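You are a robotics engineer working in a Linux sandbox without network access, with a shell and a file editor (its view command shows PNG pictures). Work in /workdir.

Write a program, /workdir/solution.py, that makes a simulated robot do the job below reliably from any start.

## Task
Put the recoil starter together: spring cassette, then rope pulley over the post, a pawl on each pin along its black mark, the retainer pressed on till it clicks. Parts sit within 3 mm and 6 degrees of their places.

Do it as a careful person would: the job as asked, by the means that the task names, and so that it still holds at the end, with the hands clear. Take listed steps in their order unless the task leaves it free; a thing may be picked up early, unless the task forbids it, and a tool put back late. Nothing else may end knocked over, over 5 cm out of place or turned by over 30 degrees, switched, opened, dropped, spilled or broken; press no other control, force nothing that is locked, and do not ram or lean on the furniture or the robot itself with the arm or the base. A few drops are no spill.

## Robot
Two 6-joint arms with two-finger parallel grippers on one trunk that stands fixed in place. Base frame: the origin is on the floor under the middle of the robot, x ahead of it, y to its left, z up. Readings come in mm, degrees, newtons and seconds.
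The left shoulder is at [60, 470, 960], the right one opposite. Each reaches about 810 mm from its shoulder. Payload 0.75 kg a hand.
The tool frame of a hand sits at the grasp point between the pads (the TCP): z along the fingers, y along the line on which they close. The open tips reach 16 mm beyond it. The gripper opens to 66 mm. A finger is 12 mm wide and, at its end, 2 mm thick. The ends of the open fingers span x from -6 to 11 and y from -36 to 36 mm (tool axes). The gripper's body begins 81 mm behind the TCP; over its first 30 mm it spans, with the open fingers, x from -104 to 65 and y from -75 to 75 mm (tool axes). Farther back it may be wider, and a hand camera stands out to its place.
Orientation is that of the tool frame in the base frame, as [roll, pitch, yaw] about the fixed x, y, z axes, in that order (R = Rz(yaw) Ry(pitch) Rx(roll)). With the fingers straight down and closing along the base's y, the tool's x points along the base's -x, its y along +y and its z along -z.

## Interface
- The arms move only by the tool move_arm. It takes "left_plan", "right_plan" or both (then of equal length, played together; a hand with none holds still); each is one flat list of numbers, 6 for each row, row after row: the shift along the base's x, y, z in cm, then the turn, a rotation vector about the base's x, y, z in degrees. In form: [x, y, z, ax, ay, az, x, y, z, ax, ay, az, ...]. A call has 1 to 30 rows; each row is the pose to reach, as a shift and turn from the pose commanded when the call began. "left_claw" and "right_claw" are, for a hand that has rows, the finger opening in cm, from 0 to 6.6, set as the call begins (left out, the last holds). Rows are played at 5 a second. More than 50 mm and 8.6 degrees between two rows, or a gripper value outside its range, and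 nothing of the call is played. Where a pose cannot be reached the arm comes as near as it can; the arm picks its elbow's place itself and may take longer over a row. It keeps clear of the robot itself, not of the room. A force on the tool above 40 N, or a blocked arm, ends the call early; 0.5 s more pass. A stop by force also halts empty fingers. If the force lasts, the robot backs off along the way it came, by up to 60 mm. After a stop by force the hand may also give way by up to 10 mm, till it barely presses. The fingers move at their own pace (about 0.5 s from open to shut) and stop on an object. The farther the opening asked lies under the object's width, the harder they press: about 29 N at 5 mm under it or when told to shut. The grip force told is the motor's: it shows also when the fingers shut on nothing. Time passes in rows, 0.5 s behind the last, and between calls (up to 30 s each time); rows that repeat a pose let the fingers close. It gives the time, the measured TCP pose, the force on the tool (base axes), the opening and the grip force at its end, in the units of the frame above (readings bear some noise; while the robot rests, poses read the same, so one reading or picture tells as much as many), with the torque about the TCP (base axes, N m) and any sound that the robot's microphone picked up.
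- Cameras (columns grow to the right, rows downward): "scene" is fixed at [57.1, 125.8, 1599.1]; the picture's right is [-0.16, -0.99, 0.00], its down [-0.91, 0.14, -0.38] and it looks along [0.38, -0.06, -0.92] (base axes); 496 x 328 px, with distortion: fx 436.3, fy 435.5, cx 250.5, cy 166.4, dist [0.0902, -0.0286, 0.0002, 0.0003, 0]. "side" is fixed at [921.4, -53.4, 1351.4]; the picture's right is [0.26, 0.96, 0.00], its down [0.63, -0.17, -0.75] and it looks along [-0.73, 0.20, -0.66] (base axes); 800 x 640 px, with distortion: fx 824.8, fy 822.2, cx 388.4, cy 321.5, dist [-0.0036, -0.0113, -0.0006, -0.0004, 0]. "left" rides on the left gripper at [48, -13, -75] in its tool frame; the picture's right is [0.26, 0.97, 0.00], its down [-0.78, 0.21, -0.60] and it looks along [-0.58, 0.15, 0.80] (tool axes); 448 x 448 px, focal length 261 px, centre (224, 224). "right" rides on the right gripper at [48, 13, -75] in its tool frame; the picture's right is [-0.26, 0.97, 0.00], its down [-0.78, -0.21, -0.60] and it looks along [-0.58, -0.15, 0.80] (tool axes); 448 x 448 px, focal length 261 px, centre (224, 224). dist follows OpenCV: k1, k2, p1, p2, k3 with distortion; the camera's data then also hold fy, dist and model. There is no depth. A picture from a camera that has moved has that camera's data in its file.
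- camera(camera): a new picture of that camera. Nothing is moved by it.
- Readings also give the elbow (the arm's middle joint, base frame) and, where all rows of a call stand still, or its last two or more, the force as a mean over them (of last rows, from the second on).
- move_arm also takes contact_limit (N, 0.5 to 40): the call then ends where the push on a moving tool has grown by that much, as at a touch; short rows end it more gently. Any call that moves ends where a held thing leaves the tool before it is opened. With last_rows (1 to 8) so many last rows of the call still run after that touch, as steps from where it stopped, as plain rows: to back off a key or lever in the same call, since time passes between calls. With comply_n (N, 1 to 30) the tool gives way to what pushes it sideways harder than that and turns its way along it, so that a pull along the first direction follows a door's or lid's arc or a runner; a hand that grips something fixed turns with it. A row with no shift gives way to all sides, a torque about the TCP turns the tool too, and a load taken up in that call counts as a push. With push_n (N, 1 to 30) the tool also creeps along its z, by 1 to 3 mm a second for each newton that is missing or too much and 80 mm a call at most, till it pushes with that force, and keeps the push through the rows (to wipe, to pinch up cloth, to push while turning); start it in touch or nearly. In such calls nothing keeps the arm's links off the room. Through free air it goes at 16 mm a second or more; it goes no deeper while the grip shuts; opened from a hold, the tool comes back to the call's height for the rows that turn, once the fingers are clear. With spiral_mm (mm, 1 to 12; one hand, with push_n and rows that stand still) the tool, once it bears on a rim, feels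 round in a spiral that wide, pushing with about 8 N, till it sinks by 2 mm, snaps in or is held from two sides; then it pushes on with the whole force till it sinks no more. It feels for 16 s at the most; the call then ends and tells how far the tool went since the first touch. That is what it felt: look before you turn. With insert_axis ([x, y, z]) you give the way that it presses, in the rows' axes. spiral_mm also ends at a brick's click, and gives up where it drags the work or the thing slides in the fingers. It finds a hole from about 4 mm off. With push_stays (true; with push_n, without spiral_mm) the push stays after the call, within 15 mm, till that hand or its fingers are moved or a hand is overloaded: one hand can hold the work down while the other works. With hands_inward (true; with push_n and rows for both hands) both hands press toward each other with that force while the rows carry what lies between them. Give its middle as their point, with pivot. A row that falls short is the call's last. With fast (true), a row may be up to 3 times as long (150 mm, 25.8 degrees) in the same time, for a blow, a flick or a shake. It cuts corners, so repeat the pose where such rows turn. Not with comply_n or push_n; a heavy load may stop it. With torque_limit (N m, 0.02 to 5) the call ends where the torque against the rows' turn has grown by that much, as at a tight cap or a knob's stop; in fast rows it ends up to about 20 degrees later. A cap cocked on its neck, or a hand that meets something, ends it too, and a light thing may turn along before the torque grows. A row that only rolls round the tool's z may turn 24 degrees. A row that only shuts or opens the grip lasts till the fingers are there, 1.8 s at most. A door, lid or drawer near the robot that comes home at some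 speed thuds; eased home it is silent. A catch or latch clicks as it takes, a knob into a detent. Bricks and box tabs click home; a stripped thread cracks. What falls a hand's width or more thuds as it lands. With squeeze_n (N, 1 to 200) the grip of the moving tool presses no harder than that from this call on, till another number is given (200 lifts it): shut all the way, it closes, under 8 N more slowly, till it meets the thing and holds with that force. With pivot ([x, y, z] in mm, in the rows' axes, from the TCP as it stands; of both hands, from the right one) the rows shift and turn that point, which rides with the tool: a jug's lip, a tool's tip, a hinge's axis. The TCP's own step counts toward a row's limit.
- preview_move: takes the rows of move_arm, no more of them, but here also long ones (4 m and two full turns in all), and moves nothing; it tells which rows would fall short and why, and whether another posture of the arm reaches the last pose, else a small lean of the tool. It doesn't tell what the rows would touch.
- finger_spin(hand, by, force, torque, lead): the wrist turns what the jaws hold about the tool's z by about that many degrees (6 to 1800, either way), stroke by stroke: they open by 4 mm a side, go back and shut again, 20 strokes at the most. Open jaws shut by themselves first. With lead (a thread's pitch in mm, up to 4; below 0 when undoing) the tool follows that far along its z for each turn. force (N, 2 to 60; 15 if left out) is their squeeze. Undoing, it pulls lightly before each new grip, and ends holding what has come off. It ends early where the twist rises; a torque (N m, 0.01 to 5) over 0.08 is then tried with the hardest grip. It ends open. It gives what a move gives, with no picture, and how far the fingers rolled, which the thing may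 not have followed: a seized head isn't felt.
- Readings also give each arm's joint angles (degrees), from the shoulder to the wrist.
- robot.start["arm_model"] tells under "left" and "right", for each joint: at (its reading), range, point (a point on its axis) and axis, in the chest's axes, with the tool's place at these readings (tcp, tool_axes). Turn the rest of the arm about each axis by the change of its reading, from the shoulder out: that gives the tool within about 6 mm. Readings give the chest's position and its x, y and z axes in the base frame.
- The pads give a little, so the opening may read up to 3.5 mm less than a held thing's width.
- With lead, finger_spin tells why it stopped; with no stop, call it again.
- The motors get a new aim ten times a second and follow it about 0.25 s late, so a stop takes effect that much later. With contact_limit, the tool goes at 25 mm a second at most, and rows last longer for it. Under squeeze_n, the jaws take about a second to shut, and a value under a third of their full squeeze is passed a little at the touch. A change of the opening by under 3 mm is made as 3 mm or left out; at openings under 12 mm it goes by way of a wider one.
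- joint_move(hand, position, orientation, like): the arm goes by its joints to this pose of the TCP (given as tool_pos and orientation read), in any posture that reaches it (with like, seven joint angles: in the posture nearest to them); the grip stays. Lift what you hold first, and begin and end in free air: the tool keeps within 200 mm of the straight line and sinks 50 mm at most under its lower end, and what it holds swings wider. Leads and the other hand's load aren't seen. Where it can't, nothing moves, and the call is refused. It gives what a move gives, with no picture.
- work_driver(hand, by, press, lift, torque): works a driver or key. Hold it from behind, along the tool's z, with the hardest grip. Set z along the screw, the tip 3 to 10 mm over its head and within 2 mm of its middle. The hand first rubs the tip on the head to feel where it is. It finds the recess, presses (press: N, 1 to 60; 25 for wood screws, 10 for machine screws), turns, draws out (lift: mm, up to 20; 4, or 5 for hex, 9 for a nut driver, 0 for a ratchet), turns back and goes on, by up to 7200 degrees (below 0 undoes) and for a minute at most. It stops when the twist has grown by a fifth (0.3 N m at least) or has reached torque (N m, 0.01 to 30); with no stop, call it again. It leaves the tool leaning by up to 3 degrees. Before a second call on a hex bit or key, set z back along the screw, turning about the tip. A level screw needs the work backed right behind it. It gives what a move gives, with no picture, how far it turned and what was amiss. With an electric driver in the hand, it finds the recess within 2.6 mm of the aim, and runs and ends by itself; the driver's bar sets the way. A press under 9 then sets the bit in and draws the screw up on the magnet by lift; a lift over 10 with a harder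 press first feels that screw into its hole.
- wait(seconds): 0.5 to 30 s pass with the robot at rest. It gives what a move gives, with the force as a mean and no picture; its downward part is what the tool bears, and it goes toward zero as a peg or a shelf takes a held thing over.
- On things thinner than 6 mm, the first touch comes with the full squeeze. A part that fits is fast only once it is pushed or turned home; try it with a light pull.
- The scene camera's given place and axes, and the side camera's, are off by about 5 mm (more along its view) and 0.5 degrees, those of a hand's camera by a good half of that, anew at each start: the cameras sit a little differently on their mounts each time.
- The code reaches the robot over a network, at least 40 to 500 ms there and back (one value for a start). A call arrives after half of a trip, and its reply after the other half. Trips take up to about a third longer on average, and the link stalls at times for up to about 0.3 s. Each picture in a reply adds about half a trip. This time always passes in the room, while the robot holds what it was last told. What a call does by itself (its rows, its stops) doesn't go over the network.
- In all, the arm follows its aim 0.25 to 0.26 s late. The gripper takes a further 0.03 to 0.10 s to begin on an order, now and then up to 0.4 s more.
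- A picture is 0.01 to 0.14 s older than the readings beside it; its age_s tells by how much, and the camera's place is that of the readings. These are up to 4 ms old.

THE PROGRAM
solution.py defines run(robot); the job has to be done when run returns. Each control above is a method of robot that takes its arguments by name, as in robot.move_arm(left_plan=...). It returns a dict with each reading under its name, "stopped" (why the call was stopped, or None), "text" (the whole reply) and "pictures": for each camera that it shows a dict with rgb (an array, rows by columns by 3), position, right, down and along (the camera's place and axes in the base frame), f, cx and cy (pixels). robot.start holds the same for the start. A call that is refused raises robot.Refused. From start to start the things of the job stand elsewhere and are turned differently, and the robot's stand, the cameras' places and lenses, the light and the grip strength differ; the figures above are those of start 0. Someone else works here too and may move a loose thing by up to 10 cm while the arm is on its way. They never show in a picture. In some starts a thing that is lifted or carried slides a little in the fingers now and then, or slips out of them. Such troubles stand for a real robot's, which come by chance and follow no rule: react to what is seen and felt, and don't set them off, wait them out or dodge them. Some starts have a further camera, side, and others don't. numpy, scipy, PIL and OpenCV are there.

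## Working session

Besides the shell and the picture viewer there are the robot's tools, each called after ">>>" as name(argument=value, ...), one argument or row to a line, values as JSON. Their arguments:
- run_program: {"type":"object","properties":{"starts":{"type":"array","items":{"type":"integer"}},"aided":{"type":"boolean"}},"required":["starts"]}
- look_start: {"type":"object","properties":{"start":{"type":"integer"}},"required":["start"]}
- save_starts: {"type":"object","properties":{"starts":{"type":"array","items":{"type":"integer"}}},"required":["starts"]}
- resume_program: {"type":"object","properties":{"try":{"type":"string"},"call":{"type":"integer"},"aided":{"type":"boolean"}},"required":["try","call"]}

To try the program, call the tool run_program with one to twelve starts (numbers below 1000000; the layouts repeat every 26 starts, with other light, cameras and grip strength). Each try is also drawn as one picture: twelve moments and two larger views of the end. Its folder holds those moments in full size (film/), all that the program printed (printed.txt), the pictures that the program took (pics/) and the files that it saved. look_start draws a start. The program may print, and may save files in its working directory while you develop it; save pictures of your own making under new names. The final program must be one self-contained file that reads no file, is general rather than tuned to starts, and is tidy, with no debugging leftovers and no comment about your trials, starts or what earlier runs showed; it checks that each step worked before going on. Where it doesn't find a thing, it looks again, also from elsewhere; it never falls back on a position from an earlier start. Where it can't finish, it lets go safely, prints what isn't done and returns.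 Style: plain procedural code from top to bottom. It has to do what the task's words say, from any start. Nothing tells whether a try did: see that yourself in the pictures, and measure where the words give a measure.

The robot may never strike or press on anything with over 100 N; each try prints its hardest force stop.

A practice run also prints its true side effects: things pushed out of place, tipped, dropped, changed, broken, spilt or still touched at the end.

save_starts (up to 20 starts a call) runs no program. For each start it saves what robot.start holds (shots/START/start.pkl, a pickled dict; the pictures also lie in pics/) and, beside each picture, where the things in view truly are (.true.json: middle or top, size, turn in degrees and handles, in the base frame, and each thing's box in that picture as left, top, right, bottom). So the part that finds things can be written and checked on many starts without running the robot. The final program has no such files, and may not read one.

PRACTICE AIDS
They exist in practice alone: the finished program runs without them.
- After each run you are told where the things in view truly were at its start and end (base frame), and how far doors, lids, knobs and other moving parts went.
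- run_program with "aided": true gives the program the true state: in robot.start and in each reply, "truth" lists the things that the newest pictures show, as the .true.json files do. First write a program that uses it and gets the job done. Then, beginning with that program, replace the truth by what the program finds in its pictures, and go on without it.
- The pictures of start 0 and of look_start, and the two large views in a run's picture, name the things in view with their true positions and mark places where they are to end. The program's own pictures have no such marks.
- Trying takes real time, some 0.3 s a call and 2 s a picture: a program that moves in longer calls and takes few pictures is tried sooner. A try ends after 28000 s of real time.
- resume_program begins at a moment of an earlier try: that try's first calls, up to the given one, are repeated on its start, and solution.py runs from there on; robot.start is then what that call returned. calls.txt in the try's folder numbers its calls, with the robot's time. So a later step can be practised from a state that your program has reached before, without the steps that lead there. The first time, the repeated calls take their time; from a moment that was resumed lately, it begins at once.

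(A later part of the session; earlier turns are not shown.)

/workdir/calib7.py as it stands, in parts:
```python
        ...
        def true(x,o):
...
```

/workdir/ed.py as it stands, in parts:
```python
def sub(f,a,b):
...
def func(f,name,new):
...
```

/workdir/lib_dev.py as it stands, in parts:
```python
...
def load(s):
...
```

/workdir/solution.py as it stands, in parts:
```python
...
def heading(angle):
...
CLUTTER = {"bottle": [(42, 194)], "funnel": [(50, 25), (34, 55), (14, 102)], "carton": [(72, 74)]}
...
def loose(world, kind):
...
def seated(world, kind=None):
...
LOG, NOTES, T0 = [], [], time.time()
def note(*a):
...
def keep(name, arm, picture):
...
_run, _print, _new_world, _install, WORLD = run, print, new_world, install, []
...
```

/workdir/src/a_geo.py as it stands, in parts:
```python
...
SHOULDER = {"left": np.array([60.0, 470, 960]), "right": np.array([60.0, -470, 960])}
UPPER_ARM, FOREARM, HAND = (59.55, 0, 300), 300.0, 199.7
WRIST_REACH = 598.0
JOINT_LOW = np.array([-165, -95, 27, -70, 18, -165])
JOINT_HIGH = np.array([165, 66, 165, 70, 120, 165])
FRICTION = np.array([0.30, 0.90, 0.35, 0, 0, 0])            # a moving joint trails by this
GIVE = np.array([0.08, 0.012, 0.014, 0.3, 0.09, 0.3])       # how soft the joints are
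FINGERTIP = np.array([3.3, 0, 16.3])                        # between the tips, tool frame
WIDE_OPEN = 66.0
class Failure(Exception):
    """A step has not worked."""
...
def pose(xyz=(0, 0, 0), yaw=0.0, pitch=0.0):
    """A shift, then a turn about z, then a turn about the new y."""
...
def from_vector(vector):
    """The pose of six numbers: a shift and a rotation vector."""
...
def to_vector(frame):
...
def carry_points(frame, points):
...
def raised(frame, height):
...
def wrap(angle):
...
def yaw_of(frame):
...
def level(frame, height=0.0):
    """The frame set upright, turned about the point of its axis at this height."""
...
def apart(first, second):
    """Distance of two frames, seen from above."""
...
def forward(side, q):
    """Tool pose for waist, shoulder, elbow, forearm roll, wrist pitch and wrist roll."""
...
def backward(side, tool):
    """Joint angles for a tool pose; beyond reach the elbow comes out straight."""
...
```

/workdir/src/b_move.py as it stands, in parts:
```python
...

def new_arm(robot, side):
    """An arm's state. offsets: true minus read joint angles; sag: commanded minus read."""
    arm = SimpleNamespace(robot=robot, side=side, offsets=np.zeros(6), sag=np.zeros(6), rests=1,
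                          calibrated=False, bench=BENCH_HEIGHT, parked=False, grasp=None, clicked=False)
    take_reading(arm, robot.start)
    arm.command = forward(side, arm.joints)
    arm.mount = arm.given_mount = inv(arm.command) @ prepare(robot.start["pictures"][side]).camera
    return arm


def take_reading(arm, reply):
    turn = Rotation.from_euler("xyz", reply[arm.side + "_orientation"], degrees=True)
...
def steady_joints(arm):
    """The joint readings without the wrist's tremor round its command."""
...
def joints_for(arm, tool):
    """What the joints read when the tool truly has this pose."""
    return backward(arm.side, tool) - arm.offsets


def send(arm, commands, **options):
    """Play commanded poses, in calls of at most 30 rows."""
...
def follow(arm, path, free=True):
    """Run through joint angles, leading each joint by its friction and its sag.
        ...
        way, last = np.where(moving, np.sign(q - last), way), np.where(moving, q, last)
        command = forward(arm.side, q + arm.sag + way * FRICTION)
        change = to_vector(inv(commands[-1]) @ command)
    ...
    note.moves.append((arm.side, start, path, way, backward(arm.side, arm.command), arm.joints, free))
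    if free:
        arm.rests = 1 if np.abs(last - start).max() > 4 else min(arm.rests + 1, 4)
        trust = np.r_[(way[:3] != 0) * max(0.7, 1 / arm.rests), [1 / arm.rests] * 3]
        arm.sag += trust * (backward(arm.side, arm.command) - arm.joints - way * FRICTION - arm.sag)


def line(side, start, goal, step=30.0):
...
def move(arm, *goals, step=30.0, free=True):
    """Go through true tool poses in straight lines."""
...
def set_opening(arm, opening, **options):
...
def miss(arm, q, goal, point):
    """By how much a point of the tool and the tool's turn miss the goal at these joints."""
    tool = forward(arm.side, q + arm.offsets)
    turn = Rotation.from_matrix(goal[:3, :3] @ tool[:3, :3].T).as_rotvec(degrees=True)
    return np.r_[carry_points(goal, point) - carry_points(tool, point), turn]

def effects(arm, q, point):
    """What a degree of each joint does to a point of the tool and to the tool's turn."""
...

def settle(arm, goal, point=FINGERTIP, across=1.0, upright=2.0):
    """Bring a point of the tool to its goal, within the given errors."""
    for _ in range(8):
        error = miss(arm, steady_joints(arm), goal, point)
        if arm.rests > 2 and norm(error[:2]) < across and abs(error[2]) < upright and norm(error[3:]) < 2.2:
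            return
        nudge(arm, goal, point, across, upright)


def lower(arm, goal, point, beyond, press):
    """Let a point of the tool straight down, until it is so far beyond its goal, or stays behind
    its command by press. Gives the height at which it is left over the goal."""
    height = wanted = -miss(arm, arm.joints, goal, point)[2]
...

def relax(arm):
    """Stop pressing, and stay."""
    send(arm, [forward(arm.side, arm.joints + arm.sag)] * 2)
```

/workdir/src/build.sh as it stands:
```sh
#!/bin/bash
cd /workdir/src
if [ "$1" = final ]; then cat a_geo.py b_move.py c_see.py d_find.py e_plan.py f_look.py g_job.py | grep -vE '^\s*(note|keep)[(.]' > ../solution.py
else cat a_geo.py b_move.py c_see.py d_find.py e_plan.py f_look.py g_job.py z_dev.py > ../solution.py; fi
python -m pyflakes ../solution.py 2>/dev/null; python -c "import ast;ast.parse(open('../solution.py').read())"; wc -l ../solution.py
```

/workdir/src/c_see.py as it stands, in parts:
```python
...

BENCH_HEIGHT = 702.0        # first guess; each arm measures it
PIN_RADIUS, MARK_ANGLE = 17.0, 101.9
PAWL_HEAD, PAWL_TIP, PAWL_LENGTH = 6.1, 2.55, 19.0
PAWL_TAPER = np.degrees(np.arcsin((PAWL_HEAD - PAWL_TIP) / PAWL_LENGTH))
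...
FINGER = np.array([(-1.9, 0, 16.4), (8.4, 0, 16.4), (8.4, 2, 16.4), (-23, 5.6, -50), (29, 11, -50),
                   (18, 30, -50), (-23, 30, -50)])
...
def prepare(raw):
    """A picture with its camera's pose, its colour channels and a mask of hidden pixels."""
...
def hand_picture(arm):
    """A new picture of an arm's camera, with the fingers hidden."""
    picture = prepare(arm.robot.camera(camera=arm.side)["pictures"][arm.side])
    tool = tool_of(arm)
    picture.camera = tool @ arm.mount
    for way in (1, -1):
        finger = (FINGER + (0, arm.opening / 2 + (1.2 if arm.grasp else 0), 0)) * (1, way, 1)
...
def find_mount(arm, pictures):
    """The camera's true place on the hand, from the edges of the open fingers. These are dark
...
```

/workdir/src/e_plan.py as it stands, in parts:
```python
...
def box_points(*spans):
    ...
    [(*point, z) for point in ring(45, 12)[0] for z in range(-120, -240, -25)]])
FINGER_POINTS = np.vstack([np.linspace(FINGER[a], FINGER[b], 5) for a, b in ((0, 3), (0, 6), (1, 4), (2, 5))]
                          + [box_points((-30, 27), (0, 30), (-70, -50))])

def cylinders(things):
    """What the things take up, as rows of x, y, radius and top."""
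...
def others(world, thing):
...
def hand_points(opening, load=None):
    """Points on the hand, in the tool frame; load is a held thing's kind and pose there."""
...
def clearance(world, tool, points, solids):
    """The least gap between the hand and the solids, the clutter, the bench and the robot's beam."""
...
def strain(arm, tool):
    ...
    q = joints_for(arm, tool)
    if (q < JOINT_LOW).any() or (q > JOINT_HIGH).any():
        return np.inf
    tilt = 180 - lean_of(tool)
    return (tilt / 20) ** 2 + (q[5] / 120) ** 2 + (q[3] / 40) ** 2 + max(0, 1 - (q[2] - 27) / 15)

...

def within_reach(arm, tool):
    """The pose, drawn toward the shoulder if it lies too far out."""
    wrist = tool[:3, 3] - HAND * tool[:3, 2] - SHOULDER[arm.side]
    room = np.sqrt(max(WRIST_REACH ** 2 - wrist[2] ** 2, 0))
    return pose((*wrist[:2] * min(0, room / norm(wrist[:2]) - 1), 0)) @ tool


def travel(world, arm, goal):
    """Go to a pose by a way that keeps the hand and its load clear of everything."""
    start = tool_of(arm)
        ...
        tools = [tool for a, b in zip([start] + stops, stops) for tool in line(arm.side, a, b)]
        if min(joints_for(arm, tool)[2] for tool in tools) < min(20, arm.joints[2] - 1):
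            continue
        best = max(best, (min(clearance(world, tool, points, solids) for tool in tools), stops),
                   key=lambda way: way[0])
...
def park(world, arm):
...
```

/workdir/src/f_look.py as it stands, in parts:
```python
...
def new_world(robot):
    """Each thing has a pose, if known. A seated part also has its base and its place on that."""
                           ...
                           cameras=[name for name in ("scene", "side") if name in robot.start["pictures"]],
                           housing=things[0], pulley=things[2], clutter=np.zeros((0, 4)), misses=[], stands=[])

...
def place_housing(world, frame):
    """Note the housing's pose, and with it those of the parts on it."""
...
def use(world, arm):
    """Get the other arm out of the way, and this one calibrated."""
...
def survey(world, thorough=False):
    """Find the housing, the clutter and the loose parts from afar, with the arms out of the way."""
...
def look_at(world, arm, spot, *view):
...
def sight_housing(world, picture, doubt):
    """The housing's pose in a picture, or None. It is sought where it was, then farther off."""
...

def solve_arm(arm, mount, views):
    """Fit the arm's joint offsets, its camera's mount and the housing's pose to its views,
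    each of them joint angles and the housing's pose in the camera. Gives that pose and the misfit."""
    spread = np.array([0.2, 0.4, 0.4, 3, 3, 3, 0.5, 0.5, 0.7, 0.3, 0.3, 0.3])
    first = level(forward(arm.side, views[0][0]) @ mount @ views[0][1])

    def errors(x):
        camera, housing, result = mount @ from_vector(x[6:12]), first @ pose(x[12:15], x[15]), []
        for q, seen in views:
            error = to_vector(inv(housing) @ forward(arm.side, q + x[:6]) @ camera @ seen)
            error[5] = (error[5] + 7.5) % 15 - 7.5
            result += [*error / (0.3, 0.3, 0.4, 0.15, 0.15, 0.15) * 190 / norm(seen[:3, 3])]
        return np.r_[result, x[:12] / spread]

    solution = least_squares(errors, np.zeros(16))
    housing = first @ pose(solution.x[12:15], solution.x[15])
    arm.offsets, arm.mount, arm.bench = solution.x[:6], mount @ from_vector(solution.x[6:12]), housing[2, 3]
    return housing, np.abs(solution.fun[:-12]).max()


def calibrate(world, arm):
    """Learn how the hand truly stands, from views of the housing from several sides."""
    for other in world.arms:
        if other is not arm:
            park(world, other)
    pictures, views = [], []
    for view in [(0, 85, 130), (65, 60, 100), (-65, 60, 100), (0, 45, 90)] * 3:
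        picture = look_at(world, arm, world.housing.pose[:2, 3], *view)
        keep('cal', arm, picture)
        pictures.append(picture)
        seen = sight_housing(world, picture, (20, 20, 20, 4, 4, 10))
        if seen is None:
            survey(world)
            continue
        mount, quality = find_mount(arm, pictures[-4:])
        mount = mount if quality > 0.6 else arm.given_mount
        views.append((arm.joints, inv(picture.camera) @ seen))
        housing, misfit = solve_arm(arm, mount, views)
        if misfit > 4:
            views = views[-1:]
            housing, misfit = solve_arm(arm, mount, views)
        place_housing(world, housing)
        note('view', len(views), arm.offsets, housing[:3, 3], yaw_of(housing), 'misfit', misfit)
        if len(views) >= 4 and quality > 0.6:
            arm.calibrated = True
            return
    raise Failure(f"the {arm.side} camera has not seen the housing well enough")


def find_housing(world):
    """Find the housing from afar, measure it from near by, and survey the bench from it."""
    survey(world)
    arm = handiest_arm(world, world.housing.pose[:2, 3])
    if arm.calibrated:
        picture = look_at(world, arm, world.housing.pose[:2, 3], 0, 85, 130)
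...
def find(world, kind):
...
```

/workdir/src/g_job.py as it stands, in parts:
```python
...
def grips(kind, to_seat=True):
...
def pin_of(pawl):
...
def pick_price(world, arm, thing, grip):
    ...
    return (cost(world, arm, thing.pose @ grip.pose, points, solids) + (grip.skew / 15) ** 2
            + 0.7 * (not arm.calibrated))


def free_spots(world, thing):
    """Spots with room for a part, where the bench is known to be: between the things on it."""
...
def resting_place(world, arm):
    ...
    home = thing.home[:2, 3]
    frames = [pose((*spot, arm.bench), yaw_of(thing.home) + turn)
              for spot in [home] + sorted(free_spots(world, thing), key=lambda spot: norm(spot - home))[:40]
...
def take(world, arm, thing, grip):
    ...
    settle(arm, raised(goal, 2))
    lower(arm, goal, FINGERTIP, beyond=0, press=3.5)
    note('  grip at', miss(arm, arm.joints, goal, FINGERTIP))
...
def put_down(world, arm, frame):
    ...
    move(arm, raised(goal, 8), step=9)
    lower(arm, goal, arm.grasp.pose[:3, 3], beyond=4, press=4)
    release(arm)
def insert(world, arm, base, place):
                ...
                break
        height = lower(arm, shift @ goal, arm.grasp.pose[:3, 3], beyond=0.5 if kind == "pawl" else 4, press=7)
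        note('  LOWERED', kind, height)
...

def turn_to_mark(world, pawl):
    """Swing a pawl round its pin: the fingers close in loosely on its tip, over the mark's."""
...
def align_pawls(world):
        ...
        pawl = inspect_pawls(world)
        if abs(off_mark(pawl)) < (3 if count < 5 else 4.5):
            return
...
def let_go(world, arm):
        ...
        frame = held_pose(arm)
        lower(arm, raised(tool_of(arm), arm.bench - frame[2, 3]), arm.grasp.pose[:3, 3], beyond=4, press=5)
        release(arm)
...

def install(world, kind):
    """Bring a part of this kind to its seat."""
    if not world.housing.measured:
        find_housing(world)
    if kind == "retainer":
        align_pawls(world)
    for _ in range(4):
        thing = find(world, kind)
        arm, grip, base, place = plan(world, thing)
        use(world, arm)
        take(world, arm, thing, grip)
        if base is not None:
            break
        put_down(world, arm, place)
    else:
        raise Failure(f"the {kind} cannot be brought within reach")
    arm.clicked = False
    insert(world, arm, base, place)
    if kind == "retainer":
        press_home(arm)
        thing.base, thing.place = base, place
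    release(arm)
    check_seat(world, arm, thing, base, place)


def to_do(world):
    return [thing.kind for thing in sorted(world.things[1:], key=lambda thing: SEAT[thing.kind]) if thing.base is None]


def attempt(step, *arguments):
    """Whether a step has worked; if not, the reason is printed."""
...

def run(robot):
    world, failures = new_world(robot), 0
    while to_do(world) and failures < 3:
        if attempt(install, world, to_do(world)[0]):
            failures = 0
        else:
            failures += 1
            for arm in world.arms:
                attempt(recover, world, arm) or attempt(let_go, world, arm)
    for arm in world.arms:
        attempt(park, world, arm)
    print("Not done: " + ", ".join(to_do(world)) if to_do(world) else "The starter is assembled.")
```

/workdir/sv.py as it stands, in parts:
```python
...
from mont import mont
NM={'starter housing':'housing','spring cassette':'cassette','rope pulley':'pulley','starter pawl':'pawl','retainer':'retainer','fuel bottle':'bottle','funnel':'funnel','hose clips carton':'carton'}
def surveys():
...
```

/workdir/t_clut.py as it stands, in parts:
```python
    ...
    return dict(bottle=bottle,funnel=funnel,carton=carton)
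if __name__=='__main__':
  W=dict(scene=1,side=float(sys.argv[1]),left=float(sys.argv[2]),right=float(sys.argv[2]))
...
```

```bash
cd /workdir; cat runs/022_start1/exp.txt | cut -c1-260 | head -60; python - <<'E'
import pickle,numpy as np,glob
np.set_printoptions(precision=2,suppress=True,linewidth=200)
F=np.array([0.30, 0.90, 0.35, 0, 0, 0])
for r in ['018_start1','018_start3','019_start1','021_start55','021_start57']:
    try: M=pickle.load(open(f'runs/{r}/moves.pkl','rb'))
    except Exception as e: print(r,e); continue
    for side in ('left','right'):
        S=np.array([cmd-q-way*F for s,start,path,way,cmd,q,free in M if s==side and free])
        if len(S): print(r,side,len(S),np.percentile(S,2,0),np.median(S,0),np.percentile(S,98,0))
E
```

```text
--- base: cmd [ 30.  20.  60.  -0. 100.  -0.] [ 453.2 -243.  1073.9] q [ 30.1  20.5  59.2   0.8 100.7   0.2] [ 451.9 -239.7 1073.6] stopped=None keys=['stopped', 'text', 'time', 'chest position', 'chest axes', 'pictures']
time: 5.6
--- pitch 135: cmd [ 30.  20.  60.   0. 135.  -0.] [ 354.  -300.3 1110.1] q [ 29.9  21.   58.1   1.1 123.5   0.3] [ 388.7 -277.5 1091.3] stopped=None keys=['stopped', 'text', 'time', 'chest position', 'chest axes', 'pictures']
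time: 7.7
--- back: cmd [ 30.  20.  60.  -0. 100.  -0.] [ 453.2 -243.  1073.9] q [29.9 19.8 65.3  0.8 85.5  0. ] [ 482.9 -224.  1050.5] stopped=None keys=['stopped', 'text', 'time', 'chest position', 'chest axes', 'pictures']
time: 10.3
--- through: cmd [ 20.  20.  60.   0. 100.  -0.] [ 486.6 -314.7 1073.9] q [20.7 19.7 65.7  0.8 85.2  0.2] [ 516.4 -294.8 1049.2] stopped=None keys=['stopped', 'text', 'time', 'chest position', 'chest axes', 'pictures']
time: 15.5
--- far: cmd [ 19.5  53.9  11.2   0.  114.9  -0.5] [ 696.6 -244.7 1073.9] q [ 20.5  46.5  18.3   0.7 104.6   0.1] [ 590.1 -269.5 1054.8] stopped=None keys=['stopped', 'text', 'time', 'chest position', 'chest axes', 'pictures']
time: 17.3
--- back: cmd [ 20.  20.  60.   0. 100.  -0.] [ 486.6 -314.7 1073.9] q [ 21.   -9.  101.3   0.7  77.3   1. ] [ 383.7 -342.9 1057.3] stopped=None keys=['stopped', 'text', 'time', 'chest position', 'chest axes', 'pictures']
time: 20.9
--- there and back: cmd [ 20.  20.  60.   0. 100.  -0.] [ 486.6 -314.7 1073.9] q [ 21.   -9.1 101.5   0.7  77.2   0.9] [ 383.3 -343.3 1056.8] stopped=None keys=['stopped', 'text', 'time', 'chest position', 'chest axes', 'pictures']
time: 27.2
--- pre: cmd [ 51.4  41.4  57.1  -7.9  96.3 -25.5] [ 386.4 -104.8  910.1] q [ 57.4  18.2  98.3  -1.6  69.7 -18.3] [ 278.2 -138.2  893.8] stopped=None keys=['stopped', 'text', 'time', 'chest position', 'chest axes', 'pictures']
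time: 32.8
--- (51.4, 36.4, 50.3, -8.1, 108.1, -26.5): cmd [ 51.4  36.4  50.3  -8.1 108.1 -26.5] [ 376.8 -116.   992.2] q [ 57.6  11.9  93.   -1.6  82.4 -18.3] [ 270.8 -148.1  966.5] stopped=None keys=['stopped', 'text', 'time', 'chest position', 'chest axes', 'pictures'
time: 33.9
--- (51.4, 36.2, 38.1, -8.5, 120.4, -27.6): cmd [ 51.4  36.2  38.1  -8.5 120.4 -27.6] [ 368.7 -124.2 1056.8] q [ 58.    8.1  85.5  -1.3  93.5 -17.9] [ 263.  -153.5 1031.3] stopped=None keys=['stopped', 'text', 'time', 'chest position', 'chest axes', 'pictures'
time: 35.1
--- (51.4, 38.1, 29.9, -8.9, 126.7, -28.3): cmd [ 51.4  38.1  29.9  -8.9 126.7 -28.3] [ 365.6 -126.9 1080.3] q [ 58.    7.4  81.9  -1.2  97.9 -17.4] [ 261.1 -156.3 1055.4] stopped=None keys=['stopped', 'text', 'time', 'chest position', 'chest axes', 'pictures'
time: 36.2
--- (50.3, 32.9, 39.2, -8.1, 122.4, -26.3): cmd [ 50.3  32.9  39.2  -8.1 122.4 -26.3] [ 364.4 -140.6 1080. ] q [ 57.6   5.   83.9  -1.2  97.3 -16.3] [ 258.7 -165.1 1061. ] stopped=None keys=['stopped', 'text', 'time', 'chest position', 'chest axes', 'pictures'
time: 37.4
--- (46.8, 22.8, 55.7, -6.6, 115, -22): cmd [ 46.8  22.8  55.7  -6.6 115.  -22. ] [ 361.5 -179.3 1080.3] q [ 54.2  -2.5  92.4  -1.   94.7 -13. ] [ 255.8 -203.8 1063.8] stopped=None keys=['stopped', 'text', 'time', 'chest position', 'chest axes', 'pictures']
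time: 38.6
--- joint_move: cmd [ 46.8  22.8  55.7  -6.6 115.  -22. ] [ 361.5 -179.3 1080.3] q [26.8  5.3 95.6 -0.3 79.9 26.3] [ 398.7 -300.2  996.8] stopped=None keys=['stopped', 'text', 'time', 'chest position', 'chest axes', 'pictures']
time: 39.9
--- still: cmd [ 46.8  22.8  55.7  -6.6 115.  -22. ] [ 361.5 -179.3 1080.3] q [26.8  5.3 95.6 -0.3 79.8 26.4] [ 398.7 -300.2  996.4] stopped=None keys=['stopped', 'text', 'time', 'chest position', 'chest axes', 'pictures']
time: 40.8
018_start1 [Errno 2] No such file or directory: 'runs/018_start1/moves.pkl'
018_start3 [Errno 2] No such file or directory: 'runs/018_start3/moves.pkl'
019_start1 left 1 [-0.31 -1.15  1.26  1.07 -1.43  0.23] [-0.31 -1.15  1.26  1.07 -1.43  0.23] [-0.31 -1.15  1.26  1.07 -1.43  0.23]
019_start1 right 114 [-0.51 -0.93 -1.26 -2.84 -1.31 -0.98] [ 0.35 -0.36 -0.65 -1.56 -0.12  1.44] [ 0.54  0.15 -0.04  1.32  0.54  2.74]
021_start55 left 18 [-0.58 -1.11 -1.82  0.48 -2.58 -4.45] [-0.43 -0.14 -0.95  1.86 -0.05 -1.77] [-0.16  0.09  1.21  4.13  0.69 -0.14]
021_start55 right 19 [-48.89  -6.51 -28.35  -1.39 -40.71  -1.75] [-0.25  0.37 -0.9   0.78 -0.14  0.09] [ 0.49 26.39 19.56  8.3   6.45 36.5 ]
021_start57 left 136 [-0.77 -2.63 -1.78 -1.   -3.3  -2.61] [-0.12 -0.71 -0.61  0.75 -0.01 -0.7 ] [0.34 0.16 2.97 2.21 1.32 0.97]
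021_start57 right 50 [ -0.17  -0.97 -27.12  -3.08  -2.81 -11.36] [ 0.17  0.24 -2.05  1.88  0.53 -1.57] [ 0.78 13.27  1.78  9.88 11.73  3.41]
```

```bash
cd /workdir; rm -rf src_bak2; cp -r src src_bak2; cat > e1.py <<'E'
from ed import *
import re
sub('a_geo.py','''JOINT_LOW = np.array([-165, -95, 27, -70, 18, -165])
JOINT_HIGH = np.array([165, 66, 165, 70, 120, 165])
''','''WORK_RANGE = np.array([(-165, -95, 27, -70, 18, -165), (165, 66, 165, 70, 116, 165)])
FULL_RANGE = np.array([(-172, -100, 20, -85, 8, -173), (172, 69.5, 172, 85, 122, 173)])
MOST_SAG = np.array([1.2, 3, 3.5, 5, 4, 5])
''')
func('b_move.py','new_arm','''
def new_arm(robot, side):
    """An arm's state. offsets: true minus read joint angles; sag: commanded minus read;
    base: the shift that makes its measurements agree with the other arm's."""
    arm = SimpleNamespace(robot=robot, side=side, offsets=np.zeros(6), base=np.eye(4), sag=np.zeros(6), rests=1,
                          calibrated=False, parked=False, grasp=None, clicked=False)
    take_reading(arm, robot.start)
    arm.command = forward(side, arm.joints)
    arm.mount = arm.given_mount = inv(arm.command) @ prepare(robot.start["pictures"][side]).camera
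    return arm
''')
func('b_move.py','tool_of','''
def tool_at(arm, q):
    """Where the tool truly is when the joints read so."""
    return arm.base @ forward(arm.side, q + arm.offsets)


def tool_of(arm):
    return tool_at(arm, arm.joints)
''')
sub('b_move.py','return backward(arm.side, tool) - arm.offsets','return backward(arm.side, inv(arm.base) @ tool) - arm.offsets')
sub('b_move.py','command = forward(arm.side, q + arm.sag + way * FRICTION)','command = forward(arm.side, np.clip(q + arm.sag + way * FRICTION, *FULL_RANGE))')
sub('b_move.py','''    if free:
        arm.rests''','''    if free:
        if norm((tool_of(arm) - tool_at(arm, path[-1]))[:3, 3]) > 35:
            arm.command = forward(arm.side, arm.joints + arm.sag)
            raise Failure(f"the {arm.side} arm has fallen short")
        arm.rests''')
sub('b_move.py','''- arm.joints - way * FRICTION - arm.sag)
''','''- arm.joints - way * FRICTION - arm.sag)
        arm.sag = arm.sag.clip(-MOST_SAG, MOST_SAG)
''')
sub('b_move.py','''    tool = forward(arm.side, q + arm.offsets)
    turn =''','''    tool = tool_at(arm, q)
    turn =''')
sub('b_move.py','''    tool = forward(arm.side, q + arm.offsets)
    return -np.array([miss(arm, q + unit, tool, point) for unit in np.eye(6)]).T''','''    return -np.array([miss(arm, q + unit, tool_at(arm, q), point) for unit in np.eye(6)]).T''')
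func('b_move.py','nudge','''
def step_toward(arm, goal, point, across, upright):
    """Joint angles that take a point of the tool to its goal nearby. The three big joints move in
    jerks, so only those are used that are worth moving, given the errors allowed across and upright."""
    q, scale, options = steady_joints(arm), np.array([across, across, upright, 1.2, 1.2, 1.5]), []
    error, effect = miss(arm, q, goal, point) / scale, effects(arm, q, point) / scale[:, None]
    for big in product((False, True), repeat=3):
        used, change = np.array([*big, True, True, True]), np.zeros(6)
        change[used] = np.linalg.lstsq(effect[:, used], error, rcond=None)[0]
        options.append((norm(error - effect @ change) ** 2 + norm(0.1 * effect[:, :3] * big) ** 2, change))
    return q + min(options, key=lambda option: option[0])[1]
''')
func('b_move.py','settle','''
def settle(arm, goal, point=FINGERTIP, across=1.0, upright=2.0):
    """Bring a point of the tool to its goal, within the given errors."""
    for _ in range(8):
        error = miss(arm, steady_joints(arm), goal, point)
        if arm.rests > 2 and norm(error[:2]) < across and abs(error[2]) < upright and norm(error[3:]) < 2.2:
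            return
        follow(arm, [step_toward(arm, goal, point, across, upright)])
    note('  UNSETTLED', miss(arm, arm.joints, goal, point))
    if norm(miss(arm, arm.joints, goal, point)[:3]) > 6:
        raise Failure(f"the {arm.side} hand does not get to its goal")
''')
func('b_move.py','lower','''
def lower(arm, goal, point, beyond, entry=0.0):
    """Let a point of the tool straight down until it is so far beyond its goal, or is held up.
    The shoulder sinks in jerks, so the other joints are set for the height of entry, where
    the aim has to be exact. Gives the height at which the point is left over the goal."""
    height = wanted = -miss(arm, arm.joints, goal, point)[2]
    while height > 0.6 - beyond and wanted > height - 7:
        wanted -= np.clip(height + beyond, 1, 3)
        exact = max(entry, height - 5) if height > entry - 1.5 else max(0, height - 1.5)
        q = step_toward(arm, raised(goal, exact), point, 0.5, 1.0)
        q[1] += (wanted + miss(arm, q, goal, point)[2]) / effects(arm, q, point)[2, 1]
        follow(arm, [q], free=False)
        height = -miss(arm, arm.joints, goal, point)[2]
        note('    z', wanted, -miss(arm, arm.joints, goal, point)[:3], arm.reply[arm.side + '_force'], arm.opening)
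    return height
''')
func('b_move.py','relax','''
def relax(arm):
    """Stop pressing, and stay."""
    tremor = np.clip(arm.joints - steady_joints(arm), -0.3, 0.3)
    send(arm, [forward(arm.side, arm.joints - tremor + arm.sag)] * 2)
''')
sub('e_plan.py','''FINGER_POINTS = np.vstack([np.linspace(FINGER[a], FINGER[b], 5) for a, b in ((0, 3), (0, 6), (1, 4), (2, 5))]
                          + [box_points((-30, 27), (0, 30), (-70, -50))])''','''FINGER_POINTS = np.vstack([box_points((-30, 27), (0, 30), (-70, -50))] + [
    FINGER[a] + np.outer(np.linspace(0, 1, 9) ** 2, FINGER[b] - FINGER[a]) for a, b in ((0, 3), (0, 6), (1, 4), (2, 5))])''')
sub('e_plan.py','if (q < JOINT_LOW).any() or (q > JOINT_HIGH).any():','if (q != q.clip(*WORK_RANGE)).any():')
sub('e_plan.py','return (tilt / 20) ** 2 + (q[5] / 120) ** 2 + (q[3] / 40) ** 2 + max(0, 1 - (q[2] - 27) / 15)','return (tilt / 20) ** 2 + (q[5] / 120) ** 2 + (q[3] / 40) ** 2 + max(0, 42 - q[2]) / 15 + max(0, q[1] - 62) / 4')
func('e_plan.py','within_reach','''
def within_reach(arm, tool):
    """The pose, drawn toward the shoulder if it lies too far out, and with the wrist bent no more than it can."""
    wrist = tool[:3, 3] - HAND * tool[:3, 2] - carry_points(arm.base, SHOULDER[arm.side])
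    room = np.sqrt(max(WRIST_REACH ** 2 - wrist[2] ** 2, 0))
    q = joints_for(arm, pose((*wrist[:2] * min(0, room / norm(wrist[:2]) - 1), 0)) @ tool)
    q[4] = min(q[4], WORK_RANGE[1, 4])
    return tool_at(arm, q)
''')
sub('e_plan.py','''        if min(joints_for(arm, tool)[2] for tool in tools) < min(20, arm.joints[2] - 1):
            continue
''','''        path = np.array([joints_for(arm, tool) for tool in tools])
        if np.abs(path - path.clip(*FULL_RANGE)).max() > 2:
            continue
''')
func('f_look.py','solve_arm','''
def solve_arm(arm, mount, views):
    """Fit the arm's joint offsets, its camera's mount and the housing's pose to its views,
    each of them joint angles and the housing's pose in the camera. Gives that pose and the misfit."""
    spread = np.array([0.2, 0.4, 0.4, 3, 3, 3, 0.5, 0.5, 0.7, 0.3, 0.3, 0.3])
    first = level(forward(arm.side, views[0][0]) @ mount @ views[0][1])

    def errors(x):
        camera, housing, result = mount @ from_vector(x[6:12]), first @ pose(x[12:15], x[15]), []
        for q, seen in views:
            error = to_vector(inv(housing) @ forward(arm.side, q + x[:6]) @ camera @ seen)
            error[5] = between_vents(error[5])
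            result += [*error / (0.3, 0.3, 0.4, 0.15, 0.15, 0.15) * 190 / norm(seen[:3, 3])]
        return np.r_[result, x[:12] / spread]

    solution = least_squares(errors, np.zeros(16))
    arm.offsets, arm.mount = solution.x[:6], mount @ from_vector(solution.x[6:12])
    return first @ pose(solution.x[12:15], solution.x[15]), np.abs(solution.fun[:-12]).max()


def between_vents(angle):
    """The housing looks the same every 15 degrees."""
    return (angle + 7.5) % 15 - 7.5
''')
func('f_look.py','calibrate','''
def calibrate(world, arm):
    """Learn how the hand truly stands, from views of the housing from several sides."""
    for other in world.arms:
        if other is not arm:
            park(world, other)
    pictures, views = [], []
    known = world.housing.pose if world.housing.measured else None
    for view in [(0, 85, 130), (65, 60, 100), (-65, 60, 100), (0, 45, 90)] * 3:
        picture = look_at(world, arm, world.housing.pose[:2, 3], *view)
        keep('cal', arm, picture)
        pictures.append(picture)
        seen = sight_housing(world, picture, (20, 20, 20, 4, 4, 10))
        if seen is None:
            survey(world)
            continue
        mount, quality = find_mount(arm, pictures[-4:])
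        mount = mount if quality > 0.6 else arm.given_mount
        views.append((arm.joints, inv(picture.camera) @ seen))
        housing, misfit = solve_arm(arm, mount, views)
        if misfit > 4:
            views = views[-1:]
            housing, misfit = solve_arm(arm, mount, views)
        agreed = pose((*housing[:2, 3], BENCH_HEIGHT), yaw_of(housing))
        if known is not None and apart(known, housing) < 35:
            agreed = pose(known[:3, 3], yaw_of(housing) + between_vents(yaw_of(known) - yaw_of(housing)))
        arm.base = agreed @ inv(housing)
        place_housing(world, agreed @ pose(yaw=15 * round(wrap(yaw_of(world.housing.pose) - yaw_of(agreed)) / 15)))
        note('view', len(views), arm.offsets, housing[:3, 3], yaw_of(housing), 'misfit', misfit, 'base', agreed[:3, 3] - housing[:3, 3], yaw_of(arm.base))
        if len(views) >= 4 and quality > 0.6:
            arm.calibrated = True
            return
    raise Failure(f"the {arm.side} camera has not seen the housing well enough")
''')
for f in ('f_look.py','g_job.py'):
    s=open('src/'+f).read().replace('arm.bench','BENCH_HEIGHT'); open('src/'+f,'w').write(s)
sub('c_see.py','BENCH_HEIGHT = 702.0        # first guess; each arm measures it','BENCH_HEIGHT = 702.0        # each arm is calibrated to read the bench so')
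sub('c_see.py','''    picture = prepare(arm.robot.camera(camera=arm.side)["pictures"][arm.side])
    tool = tool_of(arm)
''','''    picture = prepare(arm.robot.camera(camera=arm.side)["pictures"][arm.side])
    note('    tremor', backward(arm.side, picture.camera @ inv(arm.given_mount)) - arm.joints, (arm.joints - steady_joints(arm))[3:])
    tool = tool_of(arm)
''')
sub('f_look.py','misses=[], stands=[])','misses=[], stands=[],\n                           failures=0, chance=np.random.default_rng(0))')
sub('g_job.py','''            + 0.7 * (not arm.calibrated))


def free''','''            + 0.7 * (not arm.calibrated) + 2 * world.failures * world.chance.random())


def free''')
sub('g_job.py','lower(arm, goal, FINGERTIP, beyond=0, press=3.5)','lower(arm, goal, FINGERTIP, beyond=0)')
sub('g_job.py','lower(arm, goal, arm.grasp.pose[:3, 3], beyond=4, press=4)','lower(arm, goal, arm.grasp.pose[:3, 3], beyond=2)')
sub('g_job.py','beyond=0.5 if kind == "pawl" else 4, press=7)','0.5 if kind == "pawl" else 4, entry)')
sub('g_job.py','beyond=4, press=5)','beyond=2)')
func('g_job.py','turn_to_mark','''
def roll_to_mark(world, arm, place):
    """The pulley may have turned under the pawl that is held on its pin: roll the hand after it."""
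    for _ in range(3):
        relax(arm)
        aim(world, arm, world.pulley, place)
        off = yaw_of(inv(world.pulley.pose @ place) @ held_pose(arm))
        note('  ROLL', off)
        if abs(off) < 1.5:
            return
        follow(arm, [steady_joints(arm) - (0, 0, 0, 0, 0, np.clip(off, -12, 12) / tool_of(arm)[2, 2])], free=False)


def plan_pinch(world, pawl):
    """Arm, tool pose on the pulley and opening with which to swing a pawl toward its mark."""
    solids, options = cylinders(others(world, pawl)), []
    post = cylinders([SimpleNamespace(kind="post", pose=world.housing.pose)])
    for arm, grip, most in product(world.arms, grips("pawl"), (30, 18, 9)):
        swing = np.clip(off_mark(pawl), -most, most)
        opening = 2 * (PAWL_LENGTH * abs(np.sin(np.radians(swing))) + PAWL_TIP + 3)
        place = pin_of(pawl) @ pose(yaw=off_mark(pawl) - swing) @ pose((PAWL_LENGTH + 2, 0, 1), PAWL_TAPER)
        gap = clearance(world, world.pulley.pose @ place @ grip.pose, hand_points(opening), post)
        if gap > 1:
            price = seat_price(world, arm, world.pulley.pose @ place, grip, solids)
            options.append((price + 4 / gap + 2 * arm.parked - abs(swing) / 4, arm, place @ grip.pose, opening))
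    best = min(options, key=lambda option: option[0], default=(np.inf,))
    if best[0] == np.inf:
        raise Failure("no arm can get at the pawl's tip")
    note('PINCH', best[0], best[1].side, best[3], joints_for(best[1], world.pulley.pose @ best[2]))
    return best[1:]


def turn_to_mark(world, pawl):
    """Swing a pawl round its pin: the fingers close in loosely on its tip, over the mark's."""
    arm, place, opening = plan_pinch(world, pawl)
    use(world, arm)
    travel(world, arm, raised(world.pulley.pose @ place, 26))
    for height, across in ((16, 1.2), (8, 0.6), (0, 0.5)):
        picture = hand_picture(arm)
        keep('pinch_pawl', arm, picture)
        sight_assembly(world, picture)
        set_opening(arm, opening)
        goal = raised(world.pulley.pose @ place, height)
        move(arm, goal, step=4)
        settle(arm, goal, across=across, upright=1.5)
    note('  pinch at', to_vector(inv(goal) @ tool_of(arm)))
    for width in (7, opening):
        set_opening(arm, width)
    rise(arm)
    set_opening(arm, WIDE_OPEN)
''')
sub('g_job.py','(3 if count < 5 else 4.5)','(4 if count < 5 else 5)')
func('g_job.py','install','''
def install(world, kind):
    """Bring a part of this kind to its seat."""
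    if not world.housing.measured:
        find_housing(world)
    if kind == "retainer":
        align_pawls(world)
    for _ in range(6):
        thing = find(world, kind)
        arm, grip, base, place = plan(world, thing)
        if not arm.calibrated:
            calibrate(world, arm)
            continue
        use(world, arm)
        take(world, arm, thing, grip)
        if base is not None:
            break
        put_down(world, arm, place)
    else:
        raise Failure(f"the {kind} cannot be brought within reach")
    arm.clicked = False
    insert(world, arm, base, place)
    if kind == "pawl":
        roll_to_mark(world, arm, place)
    elif kind == "retainer":
        press_home(arm)
        thing.base, thing.place = base, place
    release(arm)
    check_seat(world, arm, thing, base, place)
''')
func('g_job.py','run','''
def run(robot):
    world = new_world(robot)
    while to_do(world) and world.failures < 3:
        if attempt(install, world, to_do(world)[0]):
            world.failures = 0
        else:
            world.failures += 1
            for arm in world.arms:
                attempt(recover, world, arm) or attempt(let_go, world, arm)
    for arm in world.arms:
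        attempt(park, world, arm)
    print("Not done: " + ", ".join(to_do(world)) if to_do(world) else "The starter is assembled.")
''')
E
python e1.py && src/build.sh && grep -n "bench\b" solution.py | grep -v '"""' | head; grep -n "JOINT_\|nudge\|press=" solution.py; ls *.py
```

```text
1668 ../solution.py
287:BENCH_HEIGHT = 702.0        # each arm is calibrated to read the bench so
1616:np.set_printoptions(precision=2, suppress=True, linewidth=200)
base_dev.py
calib1.py
calib2.py
calib3.py
calib4.py
calib5.py
calib6.py
calib7.py
col_dev.py
dv.py
e1.py
e2.py
ed.py
lib_dev.py
mont.py
plan_dev.py
solution.py
sv.py
t1.py
t2.py
t_cam.py
t_clut.py
t_find.py
t_find2.py
t_fr.py
t_mask.py
t_mount.py
t_mv.py
t_p.py
v1.py
v2.py
v3.py
v4.py
v5.py
v6.py
viewlog.py
vis_dev.py
vlog.py
```

```bash
cd /workdir; grep -A8 '^5 ' summary.txt | cut -c1-250; ls shots/5 shots/5/pics; python - <<'E'
import json,glob
t=json.load(open(glob.glob('shots/5/pics/*scene.true.json')[0]))
print(str(t)[:1500])
E
```

```text
5 ['scene', 'right', 'left', 'side'] L [354.6, 220.1, 998.2] [179.4, -0.9, 179.9] R [447.4, -726.6, 921.6] [178.9, -1.6, 179.9] chest [-0.0, -0.0, 960.0] scene [ 778.7   -6.1 1811.1] (328, 496, 3) 438
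     starter housing [526.0, 116.0, 729.0] [128.0, 159.0, 55.0] -45.0 [702.0, 757.0]
     spring cassette [420.0, 298.0, 707.0] [56.0, 53.0, 10.0] 142.0 [702.0, 712.0]
     rope pulley [344.0, 173.0, 718.0] [78.0, 78.0, 32.0] 14.0 [702.0, 734.0]
     starter pawl [558.0, -26.0, 706.0] [12.0, 27.0, 9.0] -112.0 [702.0, 711.0]
     starter pawl [555.0, -90.0, 706.0] [12.0, 27.0, 9.0] 68.0 [702.0, 711.0]
     retainer [410.0, 57.0, 709.0] [42.0, 40.0, 14.0] 114.0 [702.0, 716.0]
    other: [('fuel bottle cap', [530.0, 389.0], 896.0), ('fuel bottle', [530.0, 389.0], 892.0), ('funnel', [643.0, 304.0], 802.0)]
6 ['scene', 'right', 'left', 'side'] L [402.4, 108.8, 956.6] [179.1, -0.9, 179.8] R [373.1, -186.3, 1019.4] [-179.2, -1.0, -179.8] chest [-0.0, -0.1, 959.9] scene [ 557.6 -120.4 1595.8] (328, 496, 3) 358
shots/5:
pics
start.pkl

shots/5/pics:
000_left.json
000_left.png
000_left.true.json
000_right.json
000_right.png
000_right.true.json
000_scene.json
000_scene.png
000_scene.true.json
000_side.json
000_side.png
000_side.true.json
{'time_s': 0.0, 'things': [{'name': 'starter housing', 'centre': [526.0, 116.0, 729.0], 'size': [128.0, 159.0, 55.0], 'yaw': -45.0, 'tilt': 0, 'foot_top_z': [702.0, 757.0], 'box': [254, 226, 312, 277]}, {'name': 'spring cassette', 'centre': [420.0, 298.0, 707.0], 'size': [56.0, 53.0, 10.0], 'yaw': 142.0, 'tilt': 0, 'foot_top_z': [702.0, 712.0], 'box': [328, 191, 350, 211]}, {'name': 'rope pulley', 'centre': [344.0, 173.0, 718.0], 'size': [78.0, 78.0, 32.0], 'yaw': 14.0, 'tilt': 0, 'foot_top_z': [702.0, 734.0], 'box': [272, 168, 302, 196]}, {'name': 'starter pawl', 'centre': [558.0, -26.0, 706.0], 'size': [12.0, 27.0, 9.0], 'yaw': -112.0, 'tilt': 0, 'foot_top_z': [702.0, 711.0], 'box': [224, 267, 230, 279]}, {'name': 'starter pawl', 'centre': [555.0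, -90.0, 706.0], 'size': [12.0, 27.0, 9.0], 'yaw': 68.0, 'tilt': 0, 'foot_top_z': [702.0, 711.0], 'box': [197, 271, 203, 282]}, {'name': 'retainer', 'centre': [410.0, 57.0, 709.0], 'size': [42.0, 40.0, 14.0], 'yaw': 114.0, 'tilt': 0, 'foot_top_z': [702.0, 716.0], 'box': [242, 205, 257, 220]}, {'name': 'fuel bottle cap', 'centre': [530.0, 389.0, 886.0], 'size': [38.0, 38.0, 20.0], 'yaw': -45.0, 'tilt': 0, 'foot_top_z': [876.0, 896.0], 'box': [397, 203, 418, 223]}, {'name': 'fuel bottle', 'centre': [530.0, 389.0, 797.0], 'size': [72.0, 71.0, 190.0], 'yaw': -45.0, 'tilt': 0, 'foot_top_z': [702.0, 892.0], 'box': [370, 205, 416, 250]}, {'name': 'funnel', 'centre': [643.0, 304.0, 752.0], 'size': [108.0, 92.0, 100.0], 'yaw': -45.0, 'tilt':
```

```bash
cd /workdir; grep -m3 view runs/021_start57/notes.txt; cat > dry.py <<'E'
import sys,pickle,json,glob,time,re,numpy as np
import solution as s
from solution import *
from builtins import print
np.set_printoptions(precision=0,suppress=True,linewidth=200)
def truth(n):
    seen={}
    for f in glob.glob(f'shots/{n}/pics/*.true.json'):
        for t in json.load(open(f))['things']: seen[(t['name'],tuple(t['centre']))]=t
    return list(seen.values())
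class R:
    class Refused(Exception): pass
def dry(n,shift=None,when=None,verbose=False):
    robot=R(); robot.start=pickle.load(open(f'shots/{n}/start.pkl','rb'))
    world=s._new_world(robot); T=truth(n); pawls=[t for t in world.things if t.kind=='pawl']; clut=[]
    for t in T:
        c=np.array(t['centre'][:2]); y=t['yaw']; nm=t['name']
        if nm=='starter housing': world.housing.pose=pose((*(c-15.5*heading(y+90)),702),y)
        if nm=='spring cassette': world.things[1].pose=pose((*c,702))
        if nm=='rope pulley': world.pulley.pose=pose((*c,702),y+90-12+0)
        if nm=='retainer': world.things[5].pose=pose((*c,702))
        if nm=='starter pawl': pawls.pop().pose=pose((*(c-7.7*heading(y+90)),702),y+90)
        for k,key in (('fuel bottle','bottle'),('funnel','funnel'),('hose clips carton','carton')):
            if nm==k: clut+=[(*c,r,702+top) for r,top in CLUTTER[key]]
    world.clutter=np.array(clut).reshape(-1,4)
    rows=[0]
    def follow(arm,path,free=True): arm.joints=np.clip(path[-1],*FULL_RANGE); arm.command=forward(arm.side,arm.joints); rows[0]+=len(path)+3
    def set_opening(arm,o,**k): arm.opening=o if o else W[0]
    W=[0]; take0=TAKE
    def take(world,arm,thing,grip): W[0]=grip.width; take0(world,arm,thing,grip)
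    def calibrate(world,arm):
        for o in world.arms:
            if o is not arm: park(world,o)
        for v in [(0, 85, 130), (65, 60, 100), (-65, 60, 100), (0, 45, 90)]: s.look_at(world,arm,world.housing.pose[:2,3],*v)
        arm.calibrated=True; world.housing.measured=True
    def sight_loose(world,arm,p,kind,near):
        t=min(loose(world,kind),key=lambda t:norm(t.pose[:2,3]-near)); t.measured=True; return t
    def survey(world,thorough=False):
        for a in world.arms: park(world,a)
    def lower(arm,goal,*a,**k): follow(arm,[joints_for(arm,goal)]); return 0
    def check_seat(world,arm,thing,base,place): thing.base,thing.place=base,inv(base.pose)@thing.pose
    s.__dict__.update(follow=follow,set_opening=set_opening,take=take,calibrate=calibrate,sight_loose=sight_loose,survey=survey,lower=lower,check_seat=check_seat,
        relax=lambda a:0,hand_picture=lambda a:None,behind=lambda *a:None,keep=lambda *a:0,wide_fit=lambda p,k,g,*a:(g,1),sight_held=lambda *a:0,
        sight_assembly=lambda w,p:seated(w,'pawl'),press_home=lambda a:0,settle=lambda arm,goal,*a,**k:follow(arm,[joints_for(arm,goal)]),sight_housing=lambda w,p,d:w.housing.pose)
    s.NOTES.clear(); t0=time.process_time(); out='ok'
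    try:
        for k in range(5):
            if when==k: place_housing(world,pose((*shift,0))@world.housing.pose)
            if k==4:
                for pawl in seated(world,'pawl'):
                    keepp=pawl.place; pawl.place=pawl.place@pose(yaw=7)
                    try: s.plan_pinch(world,pawl)
                    except Failure as e: s.note('PLAN nopinch')
                    pawl.place=keepp
            s._install(world,to_do(world)[0])
        for a in world.arms: park(world,a)
    except Failure as e: out='FAIL '+str(e)
    print(n,out,'housing',world.housing.pose[:2,3],'rows',rows[0],'cpu',round(time.process_time()-t0))
    for l in s.NOTES:
        if verbose and l.startswith(('PLAN','PINCH')): print('    ',re.sub(r'(\d)\.\d+',r'\1',re.sub(' +',' ',l)))
    sys.stdout.flush()
TAKE=s.take
if __name__=='__main__':
    for n in eval(sys.argv[1]): dry(n,verbose=True)
E
python dry.py 'range(0,13)' > d1.txt 2>&1 & python dry.py 'range(13,26)' > d2.txt 2>&1; wait; cat d1.txt d2.txt
```

```text
view 1 [-0.   -0.   -0.   -2.73  0.04  0.51] [511.8   97.23 700.62] -46.38 misfit 0.06
view 2 [ 0.    0.13  0.04 -3.1   0.21  0.43] [510.5   97.18 699.82] -46.2 misfit 0.56
view 3 [ 0.    0.17 -0.12 -3.07  0.37  0.62] [510.47  96.89 700.04] -46.37 misfit 0.83
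Traceback (most recent call last):
  File "/workdir/dry.py", line 64, in <module>
    for n in eval(sys.argv[1]): dry(n,verbose=True)
                                ~~~^^^^^^^^^^^^^^^^
  File "/workdir/dry.py", line 17, in dry
    c=np.array(t['centre'][:2]); y=t['yaw']; nm=t['name']
                                   ~^^^^^^^
KeyError: 'yaw'
Traceback (most recent call last):
  File "/workdir/dry.py", line 64, in <module>
    for n in eval(sys.argv[1]): dry(n,verbose=True)
                                ~~~^^^^^^^^^^^^^^^^
  File "/workdir/dry.py", line 17, in dry
    c=np.array(t['centre'][:2]); y=t['yaw']; nm=t['name']
                                   ~^^^^^^^
KeyError: 'yaw'
```

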